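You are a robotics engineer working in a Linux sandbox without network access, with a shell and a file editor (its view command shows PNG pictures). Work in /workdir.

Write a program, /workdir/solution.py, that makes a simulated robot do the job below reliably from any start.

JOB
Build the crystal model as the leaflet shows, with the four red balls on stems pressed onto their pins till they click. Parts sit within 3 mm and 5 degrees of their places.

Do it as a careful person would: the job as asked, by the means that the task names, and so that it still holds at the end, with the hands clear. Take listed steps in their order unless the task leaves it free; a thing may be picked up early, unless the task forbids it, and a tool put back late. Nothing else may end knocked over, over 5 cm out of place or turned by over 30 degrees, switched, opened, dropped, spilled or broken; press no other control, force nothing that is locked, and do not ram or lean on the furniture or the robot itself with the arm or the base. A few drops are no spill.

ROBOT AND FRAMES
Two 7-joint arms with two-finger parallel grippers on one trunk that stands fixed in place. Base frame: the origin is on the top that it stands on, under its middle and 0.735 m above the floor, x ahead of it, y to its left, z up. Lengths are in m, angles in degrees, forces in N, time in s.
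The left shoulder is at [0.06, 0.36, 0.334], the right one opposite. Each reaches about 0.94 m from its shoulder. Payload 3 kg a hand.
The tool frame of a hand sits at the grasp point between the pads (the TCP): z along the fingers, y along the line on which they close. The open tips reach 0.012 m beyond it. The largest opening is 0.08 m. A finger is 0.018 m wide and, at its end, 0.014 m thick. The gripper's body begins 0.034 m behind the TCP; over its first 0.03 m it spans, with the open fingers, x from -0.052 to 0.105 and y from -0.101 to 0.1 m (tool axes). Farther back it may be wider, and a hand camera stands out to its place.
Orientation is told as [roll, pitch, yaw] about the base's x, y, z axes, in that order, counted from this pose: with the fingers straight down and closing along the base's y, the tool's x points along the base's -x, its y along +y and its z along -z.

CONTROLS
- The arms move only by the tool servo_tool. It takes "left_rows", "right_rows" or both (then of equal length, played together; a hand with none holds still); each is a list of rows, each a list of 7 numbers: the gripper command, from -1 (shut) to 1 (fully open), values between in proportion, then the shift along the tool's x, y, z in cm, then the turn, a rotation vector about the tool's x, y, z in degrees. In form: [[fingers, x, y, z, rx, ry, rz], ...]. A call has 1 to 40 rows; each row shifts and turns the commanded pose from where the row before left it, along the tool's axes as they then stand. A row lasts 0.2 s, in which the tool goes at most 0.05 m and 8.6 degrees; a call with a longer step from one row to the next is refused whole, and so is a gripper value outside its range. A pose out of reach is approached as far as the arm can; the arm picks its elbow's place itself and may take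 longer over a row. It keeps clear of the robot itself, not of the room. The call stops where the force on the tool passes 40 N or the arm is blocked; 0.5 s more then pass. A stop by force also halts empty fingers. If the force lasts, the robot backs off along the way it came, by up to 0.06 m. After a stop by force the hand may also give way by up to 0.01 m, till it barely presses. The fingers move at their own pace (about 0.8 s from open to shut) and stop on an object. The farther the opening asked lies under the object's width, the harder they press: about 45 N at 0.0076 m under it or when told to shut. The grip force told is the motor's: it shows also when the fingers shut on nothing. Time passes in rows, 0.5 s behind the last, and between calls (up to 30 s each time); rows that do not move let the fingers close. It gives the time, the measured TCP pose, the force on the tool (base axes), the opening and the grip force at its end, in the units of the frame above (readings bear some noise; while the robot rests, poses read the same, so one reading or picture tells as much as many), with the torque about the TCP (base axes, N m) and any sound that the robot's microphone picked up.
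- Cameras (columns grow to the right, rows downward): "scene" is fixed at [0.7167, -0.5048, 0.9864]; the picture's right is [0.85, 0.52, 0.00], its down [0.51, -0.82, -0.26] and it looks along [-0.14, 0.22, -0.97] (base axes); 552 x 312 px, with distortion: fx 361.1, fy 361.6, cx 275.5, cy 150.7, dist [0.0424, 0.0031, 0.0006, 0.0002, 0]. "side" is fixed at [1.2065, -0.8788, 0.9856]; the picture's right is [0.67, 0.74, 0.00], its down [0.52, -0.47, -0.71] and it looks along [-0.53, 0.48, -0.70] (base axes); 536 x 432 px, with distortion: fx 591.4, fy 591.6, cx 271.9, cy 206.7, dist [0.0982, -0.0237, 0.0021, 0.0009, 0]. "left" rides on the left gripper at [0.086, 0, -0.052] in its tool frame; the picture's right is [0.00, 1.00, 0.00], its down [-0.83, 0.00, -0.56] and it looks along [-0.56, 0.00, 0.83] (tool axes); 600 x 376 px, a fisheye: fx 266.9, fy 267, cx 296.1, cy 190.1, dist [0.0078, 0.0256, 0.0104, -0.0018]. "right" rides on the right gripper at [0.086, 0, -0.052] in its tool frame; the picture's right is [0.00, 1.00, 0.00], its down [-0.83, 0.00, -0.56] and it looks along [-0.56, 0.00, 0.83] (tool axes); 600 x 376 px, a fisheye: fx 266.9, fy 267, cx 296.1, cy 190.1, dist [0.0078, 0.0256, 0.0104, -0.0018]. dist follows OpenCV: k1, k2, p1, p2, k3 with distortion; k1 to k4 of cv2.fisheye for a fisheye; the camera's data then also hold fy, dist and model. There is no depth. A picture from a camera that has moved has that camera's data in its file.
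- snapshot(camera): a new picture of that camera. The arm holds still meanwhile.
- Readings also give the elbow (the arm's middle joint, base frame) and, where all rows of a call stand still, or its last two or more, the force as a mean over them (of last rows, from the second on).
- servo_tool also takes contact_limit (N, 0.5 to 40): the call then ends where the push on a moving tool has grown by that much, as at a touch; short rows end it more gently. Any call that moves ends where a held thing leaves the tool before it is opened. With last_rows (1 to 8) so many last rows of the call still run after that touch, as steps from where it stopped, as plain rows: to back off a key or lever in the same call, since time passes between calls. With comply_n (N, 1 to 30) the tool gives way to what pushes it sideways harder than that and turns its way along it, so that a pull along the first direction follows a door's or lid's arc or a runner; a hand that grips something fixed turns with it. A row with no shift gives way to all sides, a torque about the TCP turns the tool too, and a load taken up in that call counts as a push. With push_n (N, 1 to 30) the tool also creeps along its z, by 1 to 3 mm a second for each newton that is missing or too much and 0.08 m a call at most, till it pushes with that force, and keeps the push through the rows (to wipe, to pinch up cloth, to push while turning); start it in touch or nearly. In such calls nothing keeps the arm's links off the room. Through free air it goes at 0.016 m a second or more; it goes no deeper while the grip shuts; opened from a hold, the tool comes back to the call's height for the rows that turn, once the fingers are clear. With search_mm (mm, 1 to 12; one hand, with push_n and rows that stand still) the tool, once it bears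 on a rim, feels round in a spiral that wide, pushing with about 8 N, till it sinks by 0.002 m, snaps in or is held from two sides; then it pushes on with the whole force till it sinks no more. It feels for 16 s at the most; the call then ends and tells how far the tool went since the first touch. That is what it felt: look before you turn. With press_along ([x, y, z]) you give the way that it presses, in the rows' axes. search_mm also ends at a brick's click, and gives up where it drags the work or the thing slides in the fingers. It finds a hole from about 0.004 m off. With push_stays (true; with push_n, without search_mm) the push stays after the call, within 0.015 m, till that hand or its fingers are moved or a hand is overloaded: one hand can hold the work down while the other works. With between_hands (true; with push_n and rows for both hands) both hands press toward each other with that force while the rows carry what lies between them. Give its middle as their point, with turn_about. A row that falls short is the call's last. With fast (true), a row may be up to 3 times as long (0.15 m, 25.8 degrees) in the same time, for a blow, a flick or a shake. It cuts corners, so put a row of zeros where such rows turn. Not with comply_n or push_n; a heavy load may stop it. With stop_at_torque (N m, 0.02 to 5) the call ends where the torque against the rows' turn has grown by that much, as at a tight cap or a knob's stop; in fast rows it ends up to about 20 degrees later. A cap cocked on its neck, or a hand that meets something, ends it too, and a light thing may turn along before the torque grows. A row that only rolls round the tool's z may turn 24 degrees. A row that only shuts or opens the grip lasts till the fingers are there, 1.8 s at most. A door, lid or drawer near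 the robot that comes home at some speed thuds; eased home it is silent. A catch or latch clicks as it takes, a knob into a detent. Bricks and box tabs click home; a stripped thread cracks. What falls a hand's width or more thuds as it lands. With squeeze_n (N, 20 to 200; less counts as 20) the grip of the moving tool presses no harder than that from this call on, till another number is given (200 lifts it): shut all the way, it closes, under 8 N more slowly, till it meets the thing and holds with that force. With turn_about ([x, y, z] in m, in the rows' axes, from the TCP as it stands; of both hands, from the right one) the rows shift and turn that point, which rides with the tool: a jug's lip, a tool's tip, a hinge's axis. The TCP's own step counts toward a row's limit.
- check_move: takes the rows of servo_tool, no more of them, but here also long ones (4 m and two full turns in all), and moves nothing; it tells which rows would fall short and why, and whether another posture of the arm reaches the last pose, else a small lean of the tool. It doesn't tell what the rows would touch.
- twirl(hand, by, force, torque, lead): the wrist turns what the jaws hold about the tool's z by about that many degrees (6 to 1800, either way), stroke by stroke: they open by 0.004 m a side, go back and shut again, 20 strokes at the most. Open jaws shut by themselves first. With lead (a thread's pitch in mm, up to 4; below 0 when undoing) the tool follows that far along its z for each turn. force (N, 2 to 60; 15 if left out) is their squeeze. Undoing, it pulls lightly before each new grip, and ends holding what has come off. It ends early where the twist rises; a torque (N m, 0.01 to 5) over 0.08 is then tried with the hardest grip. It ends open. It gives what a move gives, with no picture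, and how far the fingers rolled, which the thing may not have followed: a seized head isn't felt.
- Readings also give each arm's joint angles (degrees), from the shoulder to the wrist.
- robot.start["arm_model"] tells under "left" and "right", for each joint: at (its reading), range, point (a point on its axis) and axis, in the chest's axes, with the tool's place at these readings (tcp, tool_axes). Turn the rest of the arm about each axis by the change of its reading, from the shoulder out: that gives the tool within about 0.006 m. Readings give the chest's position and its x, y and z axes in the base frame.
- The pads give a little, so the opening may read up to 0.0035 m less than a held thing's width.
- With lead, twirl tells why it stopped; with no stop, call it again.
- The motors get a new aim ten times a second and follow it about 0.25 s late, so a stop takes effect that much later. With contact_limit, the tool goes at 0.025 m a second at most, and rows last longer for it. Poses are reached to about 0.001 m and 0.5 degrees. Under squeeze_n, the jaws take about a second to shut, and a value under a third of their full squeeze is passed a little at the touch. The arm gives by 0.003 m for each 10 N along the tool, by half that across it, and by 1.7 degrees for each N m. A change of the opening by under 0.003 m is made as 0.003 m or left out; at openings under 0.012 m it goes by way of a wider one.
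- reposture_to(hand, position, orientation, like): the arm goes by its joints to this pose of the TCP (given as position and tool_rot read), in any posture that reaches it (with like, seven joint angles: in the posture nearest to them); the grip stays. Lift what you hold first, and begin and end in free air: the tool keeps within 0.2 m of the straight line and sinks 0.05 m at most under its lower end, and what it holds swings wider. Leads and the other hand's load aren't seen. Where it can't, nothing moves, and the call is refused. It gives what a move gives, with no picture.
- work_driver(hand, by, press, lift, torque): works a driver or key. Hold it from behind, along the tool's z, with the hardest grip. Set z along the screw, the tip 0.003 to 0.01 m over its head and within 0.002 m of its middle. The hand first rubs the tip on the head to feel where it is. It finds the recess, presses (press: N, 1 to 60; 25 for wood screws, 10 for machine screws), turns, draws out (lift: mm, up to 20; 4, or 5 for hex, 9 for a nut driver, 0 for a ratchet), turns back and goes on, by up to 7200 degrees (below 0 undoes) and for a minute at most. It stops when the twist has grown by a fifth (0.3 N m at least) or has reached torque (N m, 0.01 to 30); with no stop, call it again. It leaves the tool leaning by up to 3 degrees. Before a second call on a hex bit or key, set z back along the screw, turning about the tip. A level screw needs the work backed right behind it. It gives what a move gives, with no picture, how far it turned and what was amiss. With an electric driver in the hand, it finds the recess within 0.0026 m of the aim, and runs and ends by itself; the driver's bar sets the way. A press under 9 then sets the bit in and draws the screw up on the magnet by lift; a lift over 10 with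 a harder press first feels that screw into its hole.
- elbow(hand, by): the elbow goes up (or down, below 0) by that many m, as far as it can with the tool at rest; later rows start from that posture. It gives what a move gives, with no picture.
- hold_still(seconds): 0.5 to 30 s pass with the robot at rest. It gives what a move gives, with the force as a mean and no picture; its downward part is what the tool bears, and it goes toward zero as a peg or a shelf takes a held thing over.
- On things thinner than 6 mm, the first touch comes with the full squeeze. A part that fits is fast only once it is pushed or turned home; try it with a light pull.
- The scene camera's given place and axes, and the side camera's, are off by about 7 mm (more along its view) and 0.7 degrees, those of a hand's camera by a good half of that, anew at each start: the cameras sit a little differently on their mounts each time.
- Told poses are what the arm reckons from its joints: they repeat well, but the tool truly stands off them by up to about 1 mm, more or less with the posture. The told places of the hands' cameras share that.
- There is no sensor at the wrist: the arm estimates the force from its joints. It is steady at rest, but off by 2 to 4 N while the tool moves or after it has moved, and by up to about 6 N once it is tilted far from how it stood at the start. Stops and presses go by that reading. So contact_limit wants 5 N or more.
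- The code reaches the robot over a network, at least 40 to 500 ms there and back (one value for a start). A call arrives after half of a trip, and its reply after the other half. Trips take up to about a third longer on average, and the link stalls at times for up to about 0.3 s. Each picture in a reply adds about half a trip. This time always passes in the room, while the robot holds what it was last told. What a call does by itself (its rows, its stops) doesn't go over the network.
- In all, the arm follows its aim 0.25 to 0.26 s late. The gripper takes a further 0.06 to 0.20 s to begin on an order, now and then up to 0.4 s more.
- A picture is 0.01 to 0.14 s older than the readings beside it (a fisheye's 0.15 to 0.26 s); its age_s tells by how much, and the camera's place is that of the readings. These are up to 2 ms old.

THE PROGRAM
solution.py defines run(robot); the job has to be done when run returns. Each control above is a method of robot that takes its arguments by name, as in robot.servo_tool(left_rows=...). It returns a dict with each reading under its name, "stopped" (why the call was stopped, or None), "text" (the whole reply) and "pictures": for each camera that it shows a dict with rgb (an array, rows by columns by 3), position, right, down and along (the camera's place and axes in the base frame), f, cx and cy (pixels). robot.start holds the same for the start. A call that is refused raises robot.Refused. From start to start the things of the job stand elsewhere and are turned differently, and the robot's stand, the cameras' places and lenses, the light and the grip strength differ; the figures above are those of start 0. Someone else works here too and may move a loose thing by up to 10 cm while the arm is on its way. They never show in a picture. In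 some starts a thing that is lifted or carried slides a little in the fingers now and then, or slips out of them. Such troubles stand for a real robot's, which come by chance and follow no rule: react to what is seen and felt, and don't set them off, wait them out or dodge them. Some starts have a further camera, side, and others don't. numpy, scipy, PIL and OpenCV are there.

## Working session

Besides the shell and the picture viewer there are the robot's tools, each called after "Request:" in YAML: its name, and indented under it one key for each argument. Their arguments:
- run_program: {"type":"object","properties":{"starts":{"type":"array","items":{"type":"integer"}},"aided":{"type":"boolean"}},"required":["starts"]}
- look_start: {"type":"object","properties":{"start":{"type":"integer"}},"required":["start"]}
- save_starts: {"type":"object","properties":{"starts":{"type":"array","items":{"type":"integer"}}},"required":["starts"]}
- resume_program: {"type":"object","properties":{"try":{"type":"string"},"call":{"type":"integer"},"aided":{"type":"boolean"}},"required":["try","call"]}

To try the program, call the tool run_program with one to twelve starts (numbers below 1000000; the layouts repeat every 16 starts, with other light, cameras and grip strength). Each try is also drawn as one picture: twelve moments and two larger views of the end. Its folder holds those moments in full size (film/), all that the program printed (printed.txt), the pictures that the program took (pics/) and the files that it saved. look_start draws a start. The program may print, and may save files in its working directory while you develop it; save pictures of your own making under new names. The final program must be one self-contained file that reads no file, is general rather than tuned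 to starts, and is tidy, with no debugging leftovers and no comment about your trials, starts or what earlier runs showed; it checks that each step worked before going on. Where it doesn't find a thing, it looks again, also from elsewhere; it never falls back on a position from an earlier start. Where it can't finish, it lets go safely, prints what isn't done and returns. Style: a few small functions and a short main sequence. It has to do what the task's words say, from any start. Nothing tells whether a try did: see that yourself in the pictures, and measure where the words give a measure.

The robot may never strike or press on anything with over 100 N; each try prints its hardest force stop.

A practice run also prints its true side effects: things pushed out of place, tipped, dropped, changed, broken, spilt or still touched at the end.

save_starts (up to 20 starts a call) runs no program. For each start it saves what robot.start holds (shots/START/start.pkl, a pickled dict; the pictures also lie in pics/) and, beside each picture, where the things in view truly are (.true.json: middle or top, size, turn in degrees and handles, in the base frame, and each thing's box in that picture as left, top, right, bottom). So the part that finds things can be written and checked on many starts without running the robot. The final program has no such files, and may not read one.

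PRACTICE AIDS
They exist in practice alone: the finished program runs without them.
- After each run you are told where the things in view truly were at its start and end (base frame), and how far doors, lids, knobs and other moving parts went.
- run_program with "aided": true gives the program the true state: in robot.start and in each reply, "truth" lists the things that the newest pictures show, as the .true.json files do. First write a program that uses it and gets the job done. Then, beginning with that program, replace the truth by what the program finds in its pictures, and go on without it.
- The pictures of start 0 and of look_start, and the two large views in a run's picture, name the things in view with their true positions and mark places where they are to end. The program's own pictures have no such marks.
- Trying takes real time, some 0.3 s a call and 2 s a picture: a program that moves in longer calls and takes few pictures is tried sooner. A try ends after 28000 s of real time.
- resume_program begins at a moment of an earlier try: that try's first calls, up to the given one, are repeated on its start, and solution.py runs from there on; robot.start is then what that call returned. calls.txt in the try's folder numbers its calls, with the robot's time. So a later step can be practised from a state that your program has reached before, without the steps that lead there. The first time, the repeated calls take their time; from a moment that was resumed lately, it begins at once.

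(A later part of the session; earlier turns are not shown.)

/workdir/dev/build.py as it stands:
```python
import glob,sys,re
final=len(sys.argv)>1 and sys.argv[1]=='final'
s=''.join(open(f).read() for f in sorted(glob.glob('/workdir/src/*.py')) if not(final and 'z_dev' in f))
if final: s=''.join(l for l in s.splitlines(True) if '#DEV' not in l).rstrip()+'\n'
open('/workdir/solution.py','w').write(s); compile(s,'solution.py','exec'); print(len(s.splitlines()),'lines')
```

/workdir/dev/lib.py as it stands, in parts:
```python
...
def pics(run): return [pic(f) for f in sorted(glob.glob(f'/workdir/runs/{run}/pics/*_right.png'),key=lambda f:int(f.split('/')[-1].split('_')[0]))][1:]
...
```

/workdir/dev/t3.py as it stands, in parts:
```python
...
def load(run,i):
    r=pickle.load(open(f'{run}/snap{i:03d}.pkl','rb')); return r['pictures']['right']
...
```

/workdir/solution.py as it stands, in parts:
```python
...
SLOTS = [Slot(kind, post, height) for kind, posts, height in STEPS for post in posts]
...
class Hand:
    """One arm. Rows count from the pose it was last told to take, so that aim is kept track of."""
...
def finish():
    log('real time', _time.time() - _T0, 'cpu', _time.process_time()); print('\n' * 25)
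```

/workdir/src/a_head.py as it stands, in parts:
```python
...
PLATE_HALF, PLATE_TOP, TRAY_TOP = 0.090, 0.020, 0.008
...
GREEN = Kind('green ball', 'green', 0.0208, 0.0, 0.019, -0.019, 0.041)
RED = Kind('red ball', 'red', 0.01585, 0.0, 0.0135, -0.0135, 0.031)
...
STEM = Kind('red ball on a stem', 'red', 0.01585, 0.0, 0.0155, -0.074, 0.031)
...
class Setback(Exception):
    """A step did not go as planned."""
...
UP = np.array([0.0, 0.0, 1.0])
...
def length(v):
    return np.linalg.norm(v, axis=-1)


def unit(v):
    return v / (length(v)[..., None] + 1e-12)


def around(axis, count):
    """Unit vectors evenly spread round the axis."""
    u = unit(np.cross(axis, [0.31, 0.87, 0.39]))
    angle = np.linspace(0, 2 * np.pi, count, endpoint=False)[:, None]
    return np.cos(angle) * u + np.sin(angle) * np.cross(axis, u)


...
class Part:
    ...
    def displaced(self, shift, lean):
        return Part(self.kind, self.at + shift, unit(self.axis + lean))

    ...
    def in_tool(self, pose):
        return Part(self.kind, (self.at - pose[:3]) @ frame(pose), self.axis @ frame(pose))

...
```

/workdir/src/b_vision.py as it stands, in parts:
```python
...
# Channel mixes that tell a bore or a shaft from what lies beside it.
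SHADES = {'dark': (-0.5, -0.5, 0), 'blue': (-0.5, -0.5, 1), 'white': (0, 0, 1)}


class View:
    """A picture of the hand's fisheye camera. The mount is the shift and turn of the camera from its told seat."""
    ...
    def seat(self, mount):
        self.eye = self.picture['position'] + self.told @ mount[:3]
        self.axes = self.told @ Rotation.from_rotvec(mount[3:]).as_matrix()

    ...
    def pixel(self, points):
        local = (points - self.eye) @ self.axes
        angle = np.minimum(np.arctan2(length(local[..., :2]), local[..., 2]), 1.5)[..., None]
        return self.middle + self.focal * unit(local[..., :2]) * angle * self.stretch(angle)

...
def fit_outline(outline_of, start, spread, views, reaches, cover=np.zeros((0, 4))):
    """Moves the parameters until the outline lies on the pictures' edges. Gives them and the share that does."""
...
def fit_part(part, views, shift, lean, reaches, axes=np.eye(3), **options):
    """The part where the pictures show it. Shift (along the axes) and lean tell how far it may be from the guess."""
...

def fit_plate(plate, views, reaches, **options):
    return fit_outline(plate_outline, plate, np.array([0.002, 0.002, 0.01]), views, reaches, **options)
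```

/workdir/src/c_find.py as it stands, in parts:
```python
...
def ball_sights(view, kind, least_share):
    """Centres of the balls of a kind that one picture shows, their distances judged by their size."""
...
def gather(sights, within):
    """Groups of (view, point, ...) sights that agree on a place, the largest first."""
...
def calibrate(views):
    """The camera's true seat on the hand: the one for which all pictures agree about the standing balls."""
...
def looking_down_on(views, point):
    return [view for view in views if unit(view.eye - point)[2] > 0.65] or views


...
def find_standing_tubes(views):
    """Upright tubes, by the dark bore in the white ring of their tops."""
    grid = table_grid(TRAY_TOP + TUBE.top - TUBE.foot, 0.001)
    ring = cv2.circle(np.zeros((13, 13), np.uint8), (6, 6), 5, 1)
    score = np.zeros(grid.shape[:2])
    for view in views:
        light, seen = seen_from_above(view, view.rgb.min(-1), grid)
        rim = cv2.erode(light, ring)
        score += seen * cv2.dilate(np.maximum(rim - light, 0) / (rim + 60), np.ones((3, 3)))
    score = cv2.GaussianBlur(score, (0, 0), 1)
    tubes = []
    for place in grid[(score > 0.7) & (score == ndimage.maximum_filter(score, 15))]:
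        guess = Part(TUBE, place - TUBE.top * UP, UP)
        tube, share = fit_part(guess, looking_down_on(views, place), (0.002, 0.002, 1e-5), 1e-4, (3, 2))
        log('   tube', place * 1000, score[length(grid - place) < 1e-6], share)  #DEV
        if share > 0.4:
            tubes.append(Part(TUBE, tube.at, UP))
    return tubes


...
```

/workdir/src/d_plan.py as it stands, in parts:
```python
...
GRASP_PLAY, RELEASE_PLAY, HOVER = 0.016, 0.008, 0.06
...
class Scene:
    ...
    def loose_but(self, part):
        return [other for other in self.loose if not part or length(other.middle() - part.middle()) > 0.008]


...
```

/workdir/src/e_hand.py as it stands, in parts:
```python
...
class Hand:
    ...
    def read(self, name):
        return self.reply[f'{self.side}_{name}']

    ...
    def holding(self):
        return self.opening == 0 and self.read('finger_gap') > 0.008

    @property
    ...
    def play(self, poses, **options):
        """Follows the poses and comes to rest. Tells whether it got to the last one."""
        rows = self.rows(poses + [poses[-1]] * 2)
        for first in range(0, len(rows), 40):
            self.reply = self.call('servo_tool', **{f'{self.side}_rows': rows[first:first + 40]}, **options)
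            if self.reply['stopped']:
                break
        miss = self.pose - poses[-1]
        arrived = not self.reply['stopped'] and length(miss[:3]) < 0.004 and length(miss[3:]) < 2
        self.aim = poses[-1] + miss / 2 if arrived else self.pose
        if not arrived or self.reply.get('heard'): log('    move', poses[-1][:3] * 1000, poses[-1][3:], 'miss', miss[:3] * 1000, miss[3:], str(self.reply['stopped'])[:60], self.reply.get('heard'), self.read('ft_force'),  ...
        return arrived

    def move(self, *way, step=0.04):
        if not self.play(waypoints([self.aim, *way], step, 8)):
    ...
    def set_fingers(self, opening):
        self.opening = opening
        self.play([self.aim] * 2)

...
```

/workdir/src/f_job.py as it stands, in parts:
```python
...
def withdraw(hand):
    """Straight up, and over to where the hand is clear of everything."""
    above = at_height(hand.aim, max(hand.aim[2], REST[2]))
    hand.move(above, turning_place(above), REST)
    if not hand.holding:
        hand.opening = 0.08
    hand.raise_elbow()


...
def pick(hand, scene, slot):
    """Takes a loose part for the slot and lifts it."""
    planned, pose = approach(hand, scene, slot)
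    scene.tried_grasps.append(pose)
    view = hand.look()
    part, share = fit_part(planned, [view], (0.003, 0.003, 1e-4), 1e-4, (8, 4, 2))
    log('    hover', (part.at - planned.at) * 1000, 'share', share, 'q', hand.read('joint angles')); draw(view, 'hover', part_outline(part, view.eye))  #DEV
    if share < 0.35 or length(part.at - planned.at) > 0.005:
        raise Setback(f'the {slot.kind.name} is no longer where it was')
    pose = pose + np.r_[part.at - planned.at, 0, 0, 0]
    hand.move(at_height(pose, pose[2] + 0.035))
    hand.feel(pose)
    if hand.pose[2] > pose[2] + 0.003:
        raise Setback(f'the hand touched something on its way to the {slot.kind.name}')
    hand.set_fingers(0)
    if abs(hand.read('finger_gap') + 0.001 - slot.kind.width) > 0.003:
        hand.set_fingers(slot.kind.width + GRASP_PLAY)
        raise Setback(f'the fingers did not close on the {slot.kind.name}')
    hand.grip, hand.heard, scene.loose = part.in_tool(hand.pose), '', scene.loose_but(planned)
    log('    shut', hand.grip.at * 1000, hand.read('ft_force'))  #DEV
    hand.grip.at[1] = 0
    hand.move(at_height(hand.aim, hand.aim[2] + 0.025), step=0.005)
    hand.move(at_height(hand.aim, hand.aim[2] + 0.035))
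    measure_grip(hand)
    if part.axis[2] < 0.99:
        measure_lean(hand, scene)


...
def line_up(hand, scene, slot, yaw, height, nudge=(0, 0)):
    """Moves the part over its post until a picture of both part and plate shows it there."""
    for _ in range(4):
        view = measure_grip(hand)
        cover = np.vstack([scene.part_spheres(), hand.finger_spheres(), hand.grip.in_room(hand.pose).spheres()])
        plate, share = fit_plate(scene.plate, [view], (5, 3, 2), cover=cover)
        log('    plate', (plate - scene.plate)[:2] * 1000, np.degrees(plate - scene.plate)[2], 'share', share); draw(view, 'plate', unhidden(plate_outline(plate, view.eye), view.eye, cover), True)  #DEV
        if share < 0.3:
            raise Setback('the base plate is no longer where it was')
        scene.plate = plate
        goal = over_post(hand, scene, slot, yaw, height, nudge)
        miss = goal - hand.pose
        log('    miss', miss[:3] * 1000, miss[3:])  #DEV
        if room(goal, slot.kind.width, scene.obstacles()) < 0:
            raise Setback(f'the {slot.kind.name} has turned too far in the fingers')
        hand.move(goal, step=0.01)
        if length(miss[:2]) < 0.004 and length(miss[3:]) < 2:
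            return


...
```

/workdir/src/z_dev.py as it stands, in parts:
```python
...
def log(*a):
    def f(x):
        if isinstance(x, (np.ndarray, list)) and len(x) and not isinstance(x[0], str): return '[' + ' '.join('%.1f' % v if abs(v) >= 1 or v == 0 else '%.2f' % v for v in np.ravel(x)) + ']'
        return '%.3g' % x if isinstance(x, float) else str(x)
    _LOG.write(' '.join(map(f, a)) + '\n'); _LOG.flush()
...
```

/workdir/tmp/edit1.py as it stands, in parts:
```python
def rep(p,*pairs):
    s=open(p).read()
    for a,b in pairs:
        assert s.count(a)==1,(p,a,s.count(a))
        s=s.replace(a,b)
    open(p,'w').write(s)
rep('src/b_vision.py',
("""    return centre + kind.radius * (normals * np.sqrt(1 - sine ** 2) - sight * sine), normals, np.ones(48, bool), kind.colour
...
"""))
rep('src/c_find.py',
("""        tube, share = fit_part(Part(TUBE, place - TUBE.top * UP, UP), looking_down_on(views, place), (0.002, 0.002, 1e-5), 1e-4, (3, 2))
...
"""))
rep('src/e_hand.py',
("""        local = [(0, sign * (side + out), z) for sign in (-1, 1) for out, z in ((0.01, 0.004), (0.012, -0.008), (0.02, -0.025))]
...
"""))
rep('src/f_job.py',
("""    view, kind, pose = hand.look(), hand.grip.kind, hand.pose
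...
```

```bash
cd /workdir && grep -E "^  plan|hover \[|shut|^    grip" runs/015_start60/log.txt | cut -c1-110 | awk '/plan/{printf "\n%s\n",$0; n=0; next} {n++; if(n<=3) print}' | sed 's/ q .*//' | head -100; sed -n 1,32p runs/015_start60/log.txt | cut -c1-120
```

```text
  plan red ball [766.1 -176.9 21.5] [44.5 -0.0 0.0] short 3.01 cost 8.6 room 7.23 
    hover [-1.9 1.0 -0.00] share 0.828
    shut [1.7 0.03 2.6] [-0.20 -1.0 -0.60]
    grip [1.6 1.5 3.7] axis [0.02 -0.28 0.00] share 0.688 gap 30.2

  plan green ball [715.5 -312.5 27.0] [34.1 -0.0 0.0] short 0 cost 4.83 room 10 
    hover [-0.57 1.5 -0.00] share 0.719
    shut [0.02 0.30 -0.30] [-2.1 0.50 -0.80]
    grip [-1.2 1.6 0.28] axis [0.25 -0.02 0.00] share 0.719 gap 39.6

  plan green ball [740.7 -244.7 27.0] [24.6 -0.0 0.0] short 0 cost 5.19 room 10 
    hover [-1.4 1.6 -0.01] share 0.75
    shut [0.59 0.77 0.01] [-1.1 -0.10 -0.50]
    grip [-0.52 1.9 0.50] axis [-0.11 -0.06 -0.00] share 0.75 gap 40.1

  plan green ball [783.5 -337.4 27.0] [31.8 -0.0 0.0] short 0 cost 5.51 room 10 
    hover [-0.91 2.3 -0.01] share 0.766
    shut [0.51 -0.26 0.01] [-0.70 -0.30 -0.60]
    grip [-0.33 1.6 0.49] axis [0.67 0.06 -0.00] share 0.75 gap 39.8

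  plan green ball [808.6 -269.8 27.0] [36.9 -0.0 0.0] short 0 cost 5.8 room 9.95 
    hover [-2.1 2.5 -0.01] share 0.797
    shut [0.25 -0.68 -0.19] [-1.4 -0.20 -1.7]
    grip [-0.68 1.9 0.01] axis [-0.15 0.11 0.00] share 0.703 gap 39.5

  plan blue ball [279.8 -318.9 81.0] [-4.4 30.0 0.00] short 0 cost 7.7 room 12.2 
    hover [1.8 0.06 0.00] share 0.851
    shut [0.13 -0.01 -0.04] [-1.3 1.2 -1.1]
    grip [-0.20 1.5 0.06] axis [0.65 -0.03 0.38] share 0.557 gap 13.4

  plan red ball on a stem [399.7 -287.9 82.0] [27.0 -0.0 0.0] short 0 cost 4.42 room 13.7 
    hover [1.5 -0.10 0.01] share 0.709
    shut [0.62 0.34 -0.01] [-0.90 -0.60 -0.30]
    grip [1.1 1.8 -0.35] axis [1.1 -0.28 0.00] share 0.699 gap 29.1

  plan red ball on a stem [342.4 -260.1 82.0] [34.5 0.00 10.0] short 0 cost 6.92 room 11.2 
    hover [1.7 0.19 -0.00] share 0.81
    shut [0.04 -0.12 0.08] [-2.2 1.0 -0.20]
    grip [0.27 1.4 -0.17] axis [0.91 -0.02 -0.00] share 0.855 gap 29.3

  plan red ball on a stem [284.9 -232.4 82.0] [104.6 -0.0 15.0] short 0 cost 8.39 room 12.8 
    hover [1.0 -0.71 0.00] share 0.937
    shut [0.17 -0.30 0.43] [-0.60 0.30 -0.90]
    grip [0.57 1.5 -0.14] axis [1.1 0.03 0.01] share 0.759 gap 29.1

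  plan red ball on a stem [225.3 -203.6 82.0] [43.4 50.0 0.0] short 0 cost 11.7 room 49.5 
    hover [3.7 -1.4 -0.01] share 0.917
    shut [0.52 0.01 0.17] [-0.40 2.6 -2.1]
    grip [0.20 2.2 0.09] axis [0.00 -0.00 0.00] share 0.854 gap 30.4

  plan spacer tube [368.0 -360.9 66.0] [29.8 10.0 0.00] short 0 cost 4.52 room 12.2 
    hover [1.2 -1.2 -0.00] share 0.688
    shut [0.47 0.14 0.39] [-1.5 0.0 0.0]
    grip [-0.61 1.6 1.3] axis [0.48 -0.07 0.09] share 0.688 gap 13.5

  plan spacer tube [323.7 -339.8 66.0] [49.4 20.0 0.00] short 0 cost 5.93 room 24.7 
    hover [1.2 -1.0 -0.00] share 0.859
    shut [0.46 0.02 0.06] [0.50 -0.20 -1.0]
    grip [0.05 1.6 0.56] axis [0.63 -0.10 0.23] share 0.688 gap 13.4

  plan spacer tube [235.5 -297.9 66.0] [19.5 35.0 -0.00] short 0 cost 8.8 room 13.1 
    hover [1.1 0.43 0.00] share 0.906
    shut [0.25 -0.20 -0.19] [-1.3 1.2 -0.50]
    grip [0.04 2.0 -0.03] axis [0.60 -0.03 0.42] share 0.703 gap 13.6

  plan spacer tube [191.3 -276.7 66.0] [47.4 42.0 0.0] short 0 cost 9.16 room 13.3 
    hover [0.13 0.65 -0.00] share 0.891
    shut [0.42 0.22 0.11] [-2.1 1.4 -1.2]
    grip [0.83 1.5 0.09] axis [0.33 0.07 0.30] share 0.625 gap 13.3

  plan red ball [833.6 -201.9 21.5] [41.6 -0.0 0.0] short 3.01 cost 6.19 room 7.23 
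    hover [-3.7 2.8 -0.01] share 0.875
    shut [1.7 0.64 3.3] [-1.3 0.20 1.0]
    grip [0.93 1.9 4.2] axis [-0.16 -0.18 0.00] share 0.719 gap 30.1

  plan green ball [851.1 -362.7 27.0] [29.8 -0.0 0.0] short 0 cost 3 room 10 
    hover [-2.0 3.8 -0.01] share 0.797
    shut [-0.12 0.14 -0.49] [-0.40 0.70 -0.50]
    grip [-0.70 1.6 -0.03] axis [0.40 0.06 0.00] share 0.703 gap 40

  plan green ball [876.2 -294.8 27.0] [154.6 10.0 -0.00] short 0 cost 4.85 room 8.45 
    hover [-1.9 1.5 -0.00] share 0.547
    shut [-0.14 -0.10 -0.23] [-1.6 -0.20 -0.30]
    grip [-0.84 1.3 0.43] axis [0.36 -0.30 0.06] share 0.75 gap 40

  plan green ball [919.2 -387.8 27.0] [178.1 35.0 0.0] short 0 cost 10.3 room 6.11 
    hover [-1.6 1.2 -0.01] share 0.656
    shut [-0.76 -0.07 -0.41] [-1.0 -0.40 1.2]
    grip [-2.4 1.1 0.24] axis [-0.59 -0.75 -0.41] share 0.766 gap 39.7

  plan green ball [944.3 -319.6 27.0] [182.6 42.0 0.00] short 0 cost 10.6 room 6.39 

  plan green ball [944.3 -319.6 27.0] [182.6 39.0 0.00] short 0 cost 10.9 room 5.89 
    hover [-2.2 -0.10 -0.00] share 0.453
    shut [0.23 -0.01 -0.20] [0.60 -0.40 0.50]
    grip [-1.5 0.97 0.27] axis [-0.16 -0.57 -0.12] share 0.688 gap 39.7
    elbow [12.5 2.8] [2.1 0.42] 1.5
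    elbow [68.7 38.3] [33.1 8.3] 2.4
    elbow [33.1 8.3] [1.2 0.43] 2.1
calib 100 14 [2.3 5.6 -2.6] [0.08 -0.26 -0.02] 1.31
plate [548.6 -238.3] -0.218 0.761
leaflet 375 [0.60 -0.10 0.0] [-0.03 -0.87 0.49] -0.167 0.225 0.274
   green ball [876.2 -294.8 26.2] [-0.01 -0.00 1.00]
   green ball [740.7 -244.7 25.9] [0.01 -0.00 1.00]
   green ball [783.5 -337.4 26.1] [-0.00 0.01 1.00]
   green ball [808.6 -269.8 25.7] [-0.03 0.02 1.00]
   green ball [851.1 -362.7 26.2] [0.00 0.00 1.00]
   green ball [944.3 -319.6 24.6] [0.00 -0.00 1.00]
   green ball [919.2 -387.8 24.8] [-0.00 0.01 1.00]
   green ball [715.5 -312.5 26.2] [-0.00 0.02 1.00]
   red ball on a stem [284.9 -232.4 81.8] [0.0 0.0 1.0]
   red ball on a stem [225.3 -203.6 80.0] [0.0 0.0 1.0]
   red ball on a stem [342.4 -260.1 82.2] [0.0 0.0 1.0]
     red 1.32 0.176
   red ball [766.1 -176.9 19.4] [0.00 -0.01 1.00]
   red ball on a stem [399.7 -287.9 82.3] [0.0 0.0 1.0]
     red 1.07 0.144
   red ball [833.6 -201.9 19.9] [0.02 -0.00 1.00]
   blue ball [279.8 -318.9 51.1] [0.0 0.0 1.0]
   tube [369.0 -361.0 80.0] [2.4] 0.608
   tube [324.0 -340.0 80.0] [2.2] 0.706
   tube [271.0 -320.0 80.0] [0.74] 0.4
   tube [236.0 -298.0 80.0] [1.6] 0.681
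   tube [192.0 -277.0 80.0] [1.2] 0.719
== 0 red ball Post(x=0.0, y=0.0, tip=0.1645) t 49.9
  plan red ball [766.1 -176.9 21.5] [44.5 -0.0 0.0] short 3.01 cost 8.6 room 7.23 
    elbow [5.1 2.2] [2.2 1.1] 1.1
    drift [0.70 0.52]
```

```bash
cd /workdir && grep -H "^calib" runs/01[45]_start*/log.txt | sed 's/runs.//;s/.log.txt//' | while read l; do d=${l%%:*}; y=$(grep "^    grip" runs/$d/log.txt | tr -d '[]' | awk '{x+=$2;s+=$3;n++} END{printf "%.2f",s/n}'); h=$(grep "^    hover" runs/$d/log.txt | tr -d '[]' | awk '{r=sqrt($2*$2+$3*$3); if(r>m)m=r; s+=r;n++} END{printf "%.1f %.1f",s/n,m}'); echo "$l gripy $y hover $h"; done
```

```text
014_start46:calib 104 14 [-2.6 0.99 1.4] [-0.18 0.06 0.10] 0.697 gripy 0.12 hover 1.0 1.6
014_start47:calib 106 14 [1.8 -2.8 -3.1] [-0.35 -0.00 -0.03] 0.513 gripy 0.66 hover 0.8 1.5
014_start48:calib 106 14 [5.3 3.2 -6.2] [-0.16 0.00 0.28] 0.531 gripy 0.92 hover 0.6 1.1
014_start49:calib 97 14 [2.6 -0.97 6.5] [0.15 -0.09 -0.19] 0.594 gripy 0.58 hover 0.7 2.0
014_start50:calib 108 14 [-1.3 0.03 -3.1] [-0.62 -0.31 0.27] 0.809 gripy 0.56 hover 0.8 1.4
014_start51:calib 95 14 [-0.39 1.7 -0.10] [-0.36 0.23 -0.23] 0.485 gripy 0.61 hover 0.7 1.5
014_start52:calib 107 15 [5.2 2.9 -4.6] [0.11 0.17 0.26] 0.455 gripy 0.58 hover 0.7 1.4
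014_start53:calib 100 14 [-1.9 -3.0 3.3] [0.23 -0.13 0.29] 0.725 gripy 0.69 hover 0.9 1.5
014_start54:calib 101 15 [0.74 2.5 -8.8] [-0.52 0.09 0.11] 0.889 gripy -0.21 hover 1.1 1.8
014_start55:calib 109 14 [-1.0 4.4 -2.6] [0.01 0.12 -0.23] 0.453 gripy 0.66 hover 0.7 1.3
014_start56:calib 97 15 [-4.7 -0.80 6.7] [0.12 0.06 -0.14] 0.533 gripy 0.61 hover 0.6 1.4
014_start57:calib 98 14 [1.1 -0.94 -4.7] [-0.37 0.12 0.26] 0.564 gripy 0.58 hover 0.9 1.7
015_start58:calib 99 14 [1.6 3.9 0.80] [-0.11 0.27 0.21] 0.595 gripy 0.84 hover 0.7 3.0
015_start59:calib 100 14 [-2.4 -0.96 2.9] [-0.00 0.23 0.13] 0.691 gripy 0.51 hover 1.0 1.6
015_start60:calib 100 14 [2.3 5.6 -2.6] [0.08 -0.26 -0.02] 1.31 gripy 1.68 hover 2.2 4.6
015_start61:calib 103 14 [1.2 -1.8 1.7] [0.45 0.17 -0.28] 0.557 gripy 0.62 hover 0.7 1.1
015_start63:calib 112 14 [0.72 2.8 -11.0] [-0.23 0.10 -0.03] 0.76 gripy 0.43 hover 0.8 2.1
015_start65:calib 104 14 [2.1 -3.7 -5.0] [-0.29 -0.29 0.14] 0.611 gripy 0.47 hover 0.8 1.5
015_start66:calib 95 14 [1.9 -1.1 -4.4] [-0.46 0.35 -0.14] 0.717 gripy -0.04 hover 0.9 1.6
015_start69:calib 98 14 [-0.04 -1.0 0.51] [0.16 -0.14 0.27] 0.406 gripy 0.51 hover 0.9 2.0
015_start71:calib 103 14 [0.64 0.27 4.9] [0.17 0.15 -0.38] 0.459 gripy 0.92 hover 0.6 1.0
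015_start74:calib 101 15 [1.2 -0.79 -9.6] [0.09 0.43 -0.01] 0.394 gripy 0.88 hover 0.6 1.1
015_start77:calib 96 14 [3.3 -1.1 -4.2] [-0.35 -0.31 0.03] 0.469 gripy 0.15 hover 0.6 1.1
015_start85:calib 114 14 [0.32 4.5 -0.75] [-0.17 -0.02 0.17] 0.825 gripy 0.02 hover 0.7 1.5
```

```bash
cd /workdir && cat > dev/t16.py <<'E'
exec(open('/workdir/dev/lib.py').read())
for run in sys.argv[1:]:
    P=pics(run)[:10]; print(run,{k:P[0][k] for k in P[0] if k not in('rgb','right','down','along')})
    views=[View(p,np.zeros(6)) for p in P]
    m=calibrate(views)
    for v in views: v.seat(m)
    sights=[]
    for kind in (GREEN, RED, STEM):
        height = TRAY_TOP - kind.foot
        for i,view in enumerate(views):
            for centre in ball_sights(view, kind, 0.85):
                ray = unit(centre - view.eye)
                if abs(centre[2] - height) < 0.02:
                    sights.append((i, view.eye + ray * (height - view.eye[2]) / ray[2], view.pixel(centre), centre[2]-height))
    G=gather(sights,0.025)
    for i in range(10):
        row=[]
        for g in G:
            c=np.mean([s[1] for s in g],0)
            for s in g:
                if s[0]==i: row.append(np.r_[(s[1]-c)[:2]*1000,s[3]*1000])
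        row=np.array(row); print(i,len(row),np.round(row.mean(0),1),np.round(row.std(0),1))
E
python3 dev/t16.py 015_start60 013_start44 015_start85
```

```text
015_start60 {'position': array([ 0.297 , -0.2708,  0.3611]), 'f': 266.9, 'cx': 296.1, 'cy': 190.1, 'fy': 267.0, 'dist': array([ 0.0078,  0.0256,  0.0104, -0.0018]), 'model': 'fisheye', 'age_s': 0.211}
calib 100 14 [2.3 5.6 -2.6] [0.08 -0.26 -0.02] 1.31
0 4 [ 1.3 -0.8 -5.2] [0.1 0.2 0.5]
1 10 [-0.8 -0.1 -8.6] [0.4 0.2 1.4]
2 14 [ 0.   0.6 -8.7] [0.2 0.2 1.5]
3 11 [ 0.4 -0.3 -7.1] [0.2 0.2 2. ]
4 8 [ 0.3 -0.3 -6.3] [0.3 0.3 2. ]
5 13 [ 0.2 -0.2 -9.3] [0.3 0.2 1.3]
6 17 [-0.3  0.2 -8.1] [0.3 0.1 2.3]
7 11 [ 0.6 -0.5 -6.8] [0.2 0.2 1.4]
8 4 [-1.9  0.8 -5.7] [0.8 0.3 1. ]
9 6 [-0.   0.4 -4.5] [0.2 0.  0.6]
013_start44 {'position': array([ 0.2968, -0.2698,  0.3613]), 'f': 266.9, 'cx': 296.1, 'cy': 190.1, 'fy': 267.0, 'dist': array([ 0.0078,  0.0256,  0.0104, -0.0018]), 'model': 'fisheye', 'age_s': 0.183}
calib 103 14 [2.8 -0.23 0.14] [-0.61 -0.27 0.05] 0.348
0 4 [-0.1  0.1 -3. ] [0.  0.1 0.5]
1 8 [-0.2 -0.3 -5.4] [0.1 0.1 1.2]
2 14 [-0.1  0.  -4.1] [0.2 0.1 2.5]
3 12 [-0.2  0.  -4.6] [0.1 0.1 1.8]
4 10 [ 0.   0.2 -3.7] [0.1 0.1 1.5]
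5 18 [ 0.1  0.  -6.6] [0.1 0.1 2.4]
6 16 [ 0.2 -0.  -5. ] [0.1 0.1 2. ]
7 10 [ 0.   0.  -4.5] [0.1 0.1 1.1]
8 7 [ 0.2 -0.2 -3.8] [0.1 0.1 0.6]
9 4 [ 0.1 -0.1 -3.2] [0.1 0.1 0.7]
015_start85 {'position': array([ 0.2974, -0.2707,  0.3613]), 'f': 266.9, 'cx': 296.1, 'cy': 190.1, 'fy': 267.0, 'dist': array([ 0.0078,  0.0256,  0.0104, -0.0018]), 'model': 'fisheye', 'age_s': 0.206}
calib 114 14 [0.32 4.5 -0.75] [-0.17 -0.02 0.17] 0.825
0 4 [-0.4  0.  -4.2] [0.1 0.2 0.9]
1 11 [ 0.2 -0.1 -5. ] [0.4 0.2 0.8]
2 15 [ 0.1 -0.1 -5.3] [0.3 0.2 2.4]
3 16 [-0.  -0.1 -4. ] [0.4 0.3 1.9]
4 11 [-0.8 -0.3 -2.5] [0.3 0.2 1.7]
5 19 [ 0.6  0.5 -6. ] [0.1 0.1 1.2]
6 16 [-0.5 -0.1 -4.4] [0.1 0.1 1.7]
7 10 [ 0.   0.  -4.8] [0.1 0.1 2.2]
8 6 [ 0.4 -0.  -5.7] [0.2 0.1 1.5]
9 4 [-0.1 -0.  -4.1] [0.2 0.1 0.7]
```

```bash
cd /workdir && cat > dev/t17.py <<'E'
exec(open('/workdir/dev/lib.py').read())
def truth(s):
    T=[]
    for g in glob.glob(f'/workdir/shots/{s%16}/pics/*.true.json'):
        T+=[t['centre'] for t in json.load(open(g))['things'] if 'centre' in t and ('ball' in t['name'] or 'stem' in t['name'])]
    return np.array(T)
for d in sorted(glob.glob('/workdir/runs/01[45]_start*')):
    run=d.split('/')[-1]; s=int(run.split('start')[1]); f=f'sights_{run}.pkl'
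    P=pics(run)[:10]; views=[View(p,np.zeros(6)) for p in P]
    if not os.path.exists(f):
        sights=[]
        for kind in (GREEN, RED, STEM):
            height = TRAY_TOP - kind.foot
            for i,view in enumerate(views):
                for centre in ball_sights(view, kind, 0.85):
                    ray = unit(centre - view.eye)
                    if abs(centre[2] - height) < 0.02:
                        sights.append((i, view.eye + ray * (height - view.eye[2]) / ray[2], view.pixel(centre)))
        pickle.dump(sights,open(f,'wb'))
    G=gather(pickle.load(open(f,'rb')),0.025); T=truth(s)
    out=run[4:]
    for extra in ([1e-6]*4,[0.02,1e-6,1e-6,1e-6],[0.02,5,5,0.02]):
        start=np.r_[np.zeros(10),np.ravel([g[0][1] for g in G])]
        spread=np.r_[[.005]*3,[.01]*3,extra,[.05,.05,.0004]*len(G)]
        I=np.array([i for g in G for i,_,_ in g]); J=np.array([j for j,g in enumerate(G) for _ in g]); U=np.array([u for g in G for _,_,u in g])
        def errors(x):
            e=np.zeros((len(I),2)); pl=x[10:].reshape(-1,3)
            for i,v in enumerate(views):
                v.seat(x[:6]); v.focal=np.array([266.9,267.])*(1+x[6]); v.middle=np.array([296.1,190.1])+x[7:9]; v.picture['dist']=np.array([0.0078+x[9],0.0256,0.0104,-0.0018])
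                e[I==i]=v.pixel(pl[J[I==i]])-U[I==i]
            return np.r_[e.ravel()/0.4,(x-start)/spread]
        x=least_squares(errors,start,loss='soft_l1',x_scale=spread).x
        res=np.median(length(errors(x)[:2*len(I)].reshape(-1,2)))*0.4
        pl=x[10:].reshape(-1,3); dd=length(pl[:,None,:2]-T[:,:2]).min(1); dd=dd[dd<.02]
        out+=' | res %.2f err %.1f max %.1f'%(res,dd.mean()*1000,dd.max()*1000)+(' f %.1f%%'%(x[6]*100) if extra[0]>1e-3 else '')+(' c %.1f %.1f k %.3f'%tuple(x[7:10]) if extra[1]>1 else '')
    print(out,flush=True)
E
python3 dev/t17.py
```

```text
start46 | res 0.19 err 0.9 max 1.4 | res 0.20 err 1.0 max 1.4 f 0.2% | res 0.20 err 0.9 max 1.3 f 0.5% c -1.2 0.0 k -0.002
start47 | res 0.15 err 0.8 max 1.2 | res 0.14 err 0.8 max 1.2 f 0.1% | res 0.13 err 0.8 max 1.3 f 0.4% c -1.3 0.1 k -0.002
start48 | res 0.15 err 0.8 max 1.2 | res 0.15 err 0.8 max 1.2 f -0.0% | res 0.12 err 0.8 max 1.2 f 0.4% c 0.1 0.5 k -0.002
start49 | res 0.16 err 3.1 max 4.1 | res 0.17 err 3.0 max 4.0 f -0.0% | res 0.17 err 3.0 max 4.0 f 0.3% c -0.9 -0.1 k -0.002
start50 | res 0.23 err 0.6 max 1.3 | res 0.23 err 0.6 max 1.2 f -0.2% | res 0.25 err 0.6 max 1.3 f -0.0% c 1.7 -0.4 k -0.000
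start51 | res 0.13 err 0.5 max 0.8 | res 0.13 err 0.5 max 0.8 f -0.0% | res 0.12 err 0.5 max 0.8 f 0.1% c -1.4 -0.1 k -0.001
start52 | res 0.13 err 1.2 max 1.8 | res 0.12 err 1.2 max 1.8 f 0.1% | res 0.11 err 1.2 max 1.7 f 0.1% c -2.2 -0.1 k 0.000
start53 | res 0.21 err 1.0 max 1.4 | res 0.20 err 0.9 max 1.4 f -0.2% | res 0.19 err 0.9 max 1.4 f 0.4% c -0.4 -0.1 k -0.003
start54 | res 0.24 err 1.4 max 2.0 | res 0.24 err 1.4 max 2.0 f -0.3% | res 0.24 err 1.5 max 2.1 f -1.5% c -2.9 -0.3 k 0.006
start55 | res 0.14 err 0.5 max 0.8 | res 0.12 err 0.5 max 0.8 f -0.1% | res 0.10 err 0.5 max 0.8 f -0.2% c -1.7 0.4 k 0.000
start56 | res 0.15 err 0.8 max 1.2 | res 0.16 err 0.8 max 1.2 f 0.2% | res 0.13 err 0.8 max 1.3 f 0.5% c -1.6 0.2 k -0.002
start57 | res 0.16 err 1.5 max 2.1 | res 0.15 err 1.5 max 2.1 f -0.2% | res 0.14 err 1.5 max 2.2 f 0.3% c -0.0 -0.1 k -0.003
start58 | res 0.17 err 0.7 max 1.1 | res 0.17 err 0.7 max 1.1 f -0.1% | res 0.15 err 0.7 max 1.1 f 0.1% c -0.7 0.0 k -0.001
start59 | res 0.19 err 0.7 max 1.1 | res 0.19 err 0.7 max 1.1 f -0.2% | res 0.19 err 0.7 max 1.1 f 0.4% c -0.9 -0.3 k -0.003
start60 | res 0.36 err 1.8 max 3.0 | res 0.36 err 1.8 max 3.0 f 0.0% | res 0.36 err 1.8 max 3.0 f 0.3% c -0.4 0.6 k -0.001
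start61 | res 0.16 err 0.8 max 1.4 | res 0.16 err 0.8 max 1.5 f -0.1% | res 0.15 err 0.8 max 1.4 f 0.2% c -0.6 -0.0 k -0.002
start63 | res 0.21 err 1.8 max 2.8 | res 0.21 err 1.8 max 2.8 f -0.0% | res 0.18 err 1.9 max 2.9 f 0.4% c -2.3 -0.3 k -0.003
start65 | res 0.16 err 0.6 max 1.1 | res 0.17 err 0.6 max 1.1 f 0.1% | res 0.16 err 0.6 max 1.1 f -0.1% c -0.6 -0.4 k 0.001
start66 | res 0.20 err 1.9 max 2.5 | res 0.20 err 1.9 max 2.6 f 0.3% | res 0.17 err 1.9 max 2.6 f 0.2% c -2.6 -0.1 k 0.001
start69 | res 0.11 err 0.7 max 1.4 | res 0.11 err 0.6 max 1.4 f -0.0% | res 0.10 err 0.7 max 1.4 f 0.1% c -0.9 0.1 k -0.001
start71 | res 0.13 err 1.7 max 2.4 | res 0.13 err 1.7 max 2.4 f -0.0% | res 0.13 err 1.7 max 2.3 f 0.0% c -1.7 -0.2 k -0.000
start74 | res 0.11 err 0.9 max 1.2 | res 0.11 err 0.9 max 1.2 f -0.1% | res 0.11 err 0.9 max 1.3 f 0.0% c -1.1 -0.3 k -0.001
start77 | res 0.14 err 0.7 max 1.4 | res 0.14 err 0.7 max 1.4 f -0.1% | res 0.10 err 0.7 max 1.4 f 0.1% c -1.3 -0.5 k -0.001
start85 | res 0.25 err 0.9 max 1.3 | res 0.25 err 0.9 max 1.2 f -0.2% | res 0.23 err 0.9 max 1.3 f -0.2% c -1.5 0.1 k 0.000
```

```bash
cd /workdir && cat > tmp/edit2.py <<'E'
exec(open('tmp/edit1.py').read().split("rep('src/b_vision")[0])
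rep('src/e_hand.py',
("""        return self.opening == 0 and self.read('finger_gap') > 0.008
""","""        return self.opening == 0
"""),
("""        \"\"\"Follows the poses and comes to rest. Tells whether it got to the last one.\"\"\"
""","""        \"\"\"Follows the poses and tells whether it got to the last one. Fingers that have lost their part open.\"\"\"
"""),
("""  #DEV
        return arrived
""","""  #DEV
        if self.holding and self.read('finger_gap') < 0.6 * self.grip.kind.width:
            self.set_fingers(self.grip.kind.width + RELEASE_PLAY)
            raise Setback(f'the {self.grip.kind.name} is not in the fingers')
        return arrived
"""))
rep('src/f_job.py',
("""    if not hand.holding:
        raise Setback(f'the {hand.grip.kind.name} is no longer in the fingers')
""",""),
("""    part, share = fit_part(planned, [view], (0.003, 0.003, 1e-4), 1e-4, (8, 4, 2))
""","""    part, share = fit_nearby(lambda shift: fit_part(planned.displaced(shift, 0), [view], LEVEL_SHIFT, 1e-4, (8, 4, 2)))
"""),
("length(part.at - planned.at) > 0.005","length(part.at - planned.at) > 0.008"),
("""    hand.set_fingers(0)
""","""    hand.grip, hand.heard = part.in_tool(hand.pose), ''
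    hand.set_fingers(0)
"""),
("""    hand.grip, hand.heard, scene.loose = part.in_tool(hand.pose), '', scene.loose_but(planned)
    log('    shut', hand.grip.at * 1000, hand.read('ft_force'))  #DEV
    hand.grip.at[1] = 0
""","""    log('    shut', hand.grip.at * 1000, hand.read('ft_force'))  #DEV
    hand.grip.at[1], scene.loose = 0, scene.loose_but(planned)
"""),
("""        plate, share = fit_plate(scene.plate, [view], (5, 3, 2), cover=cover)
""","""        plate, share = fit_nearby(lambda shift: fit_plate(scene.plate + shift, [view], (5, 3, 2), cover=cover))
"""))
rep('src/b_vision.py',
("""def fit_plate(plate, views, reaches, **options):
    return fit_outline(plate_outline, plate, np.array([0.002, 0.002, 0.01]), views, reaches, **options)
""","""def fit_plate(plate, views, reaches, **options):
    return fit_outline(plate_outline, plate, np.array([0.002, 0.002, 0.01]), views, reaches, **options)


def fit_nearby(fit_from):
    \"\"\"A fit from where the thing is expected or, if that one is poor, the best from some places round it.\"\"\"
    best = fit_from(np.zeros(3))
    for shift in 0.004 * around(UP, 6) if best[1] < 0.6 else []:
        other = fit_from(shift)
        if other[1] > best[1] + 0.1: log('  ! nearby', best[1], other[1])  #DEV
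        best = other if other[1] > best[1] + 0.1 else best
    return best
"""),
("""SHADES = {'dark': (-0.5, -0.5, 0), 'blue': (-0.5, -0.5, 1), 'white': (0, 0, 1)}
""","""SHADES = {'dark': (-0.5, -0.5, 0), 'blue': (-0.5, -0.5, 1), 'white': (0, 0, 1)}
# How far a part that rests on something may be from where it was seen before.
LEVEL_SHIFT = (0.003, 0.003, 1e-4)
"""))
rep('src/c_find.py',
("looking_down_on(views, place), (0.002, 0.002, 1e-5), 1e-4, (3, 2))","looking_down_on(views, place), (0.002, 0.002, 1e-5), 1e-4, (3, 2))"))
E
python3 tmp/edit2.py; cat dev/drop_test.py; grep -h "^    plate" runs/01[45]*/log.txt | awk '{print $NF}' | sort -n | awk '{a[NR]=$1} END{print a[1],a[5],a[20],a[int(NR/2)],NR}'; grep -h "^    hover" runs/01[45]*/log.txt | awk '{print $6}' | sort -n | awk '{a[NR]=$1} END{print a[1],a[5],a[20],a[int(NR/2)],NR}'
```

```text
def run(robot):
    hand = Hand(robot, 'right')
    park_left_arm(robot)
    scene = first_survey(hand)
    import pickle; pickle.dump((scene.plate, tuple(scene.leaflet), [(p.kind.name, p.at) for p in scene.loose]), open('scene.pkl', 'wb'))
    rnd = np.random.default_rng(int(robot.start['pictures']['right']['rgb'].sum()))
    for k in (0, 1, 1, 5, 6, 10, 10):
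        slot = SLOTS[k]
        try:
            grip = pick(hand, scene, slot)
            a = rnd.uniform(0.3, 2.8)
            hand.move(hand.aim + np.r_[0.005 * np.cos(a), 0.005 * np.sin(a), -0.035 if k < 2 else -0.02, 0, rnd.uniform(0, 8), 0])
            hand.set_fingers(0.06)
            hand.move(at_height(hand.aim, 0.21))
        except Setback as e:
            print(e); hand.set_fingers(0.06); withdraw(hand)
    log('SURVEY')
    look_around(hand)
    hand.move(np.array([0.40, -0.45, 0.40, 0, 0, 0]))
    robot.snapshot(camera='scene'); finish()
0.632 0.767 0.796 0.89 575
0.438 0.531 0.609 0.797 464
```

```bash
cd /workdir && cat > dev/slip_test.py <<'E'


_run, _call = run, Hand.call
_S = dict(plan={}, slot=-1, rows=0)
def _fill(hand, scene, slot, attempt, _f=fill):
    _S['slot'] = SLOTS.index(slot)
    if _S['slot'] > _S['last']: raise RuntimeError('enough')
    return _f(hand, scene, slot, attempt)
fill = _fill
def _dropping(self, control, **a):
    rows = a.get('right_rows')
    if control == 'servo_tool' and rows:
        if not self.holding: _S['rows'] = 0
        elif _S['slot'] in _S['plan']:
            k = max(_S['plan'][_S['slot']] - _S['rows'], 0); _S['rows'] += len(rows)
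            if k < len(rows):
                del _S['plan'][_S['slot']]
                wide = (self.grip.kind.width + 0.008) / 0.04 - 1
                a['right_rows'] = (rows[:k] + [[wide, *r[1:]] for r in rows[k:k + 3]])[:40]
                _call(self, control, **a)
                r = _call(self, control, right_rows=[[-1, 0, 0, 0, 0, 0, 0]] * 3)
                r['stopped'] = 'test drop'; log('  ! DROP', _S['slot'], np.array(r['right_position']) * 1000)
                return r
    return _call(self, control, **a)
Hand.call = _dropping
def run(robot):
    rnd = np.random.default_rng(int(robot.start['pictures']['right']['rgb'].sum()))
    _S['last'] = 13
    _S['plan'] = {int(rnd.integers(6, 10)): int(rnd.integers(8, 26)), int(rnd.integers(10, 14)): int(rnd.integers(8, 26))}
    if rnd.random() < 0.3: _S['plan'][5] = int(rnd.integers(8, 26))
    log('drops', str(_S['plan']))
    try: _run(robot)
    except RuntimeError: finish()
E
python3 dev/build.py && cat dev/slip_test.py >> solution.py
```

```text
1327 lines
```

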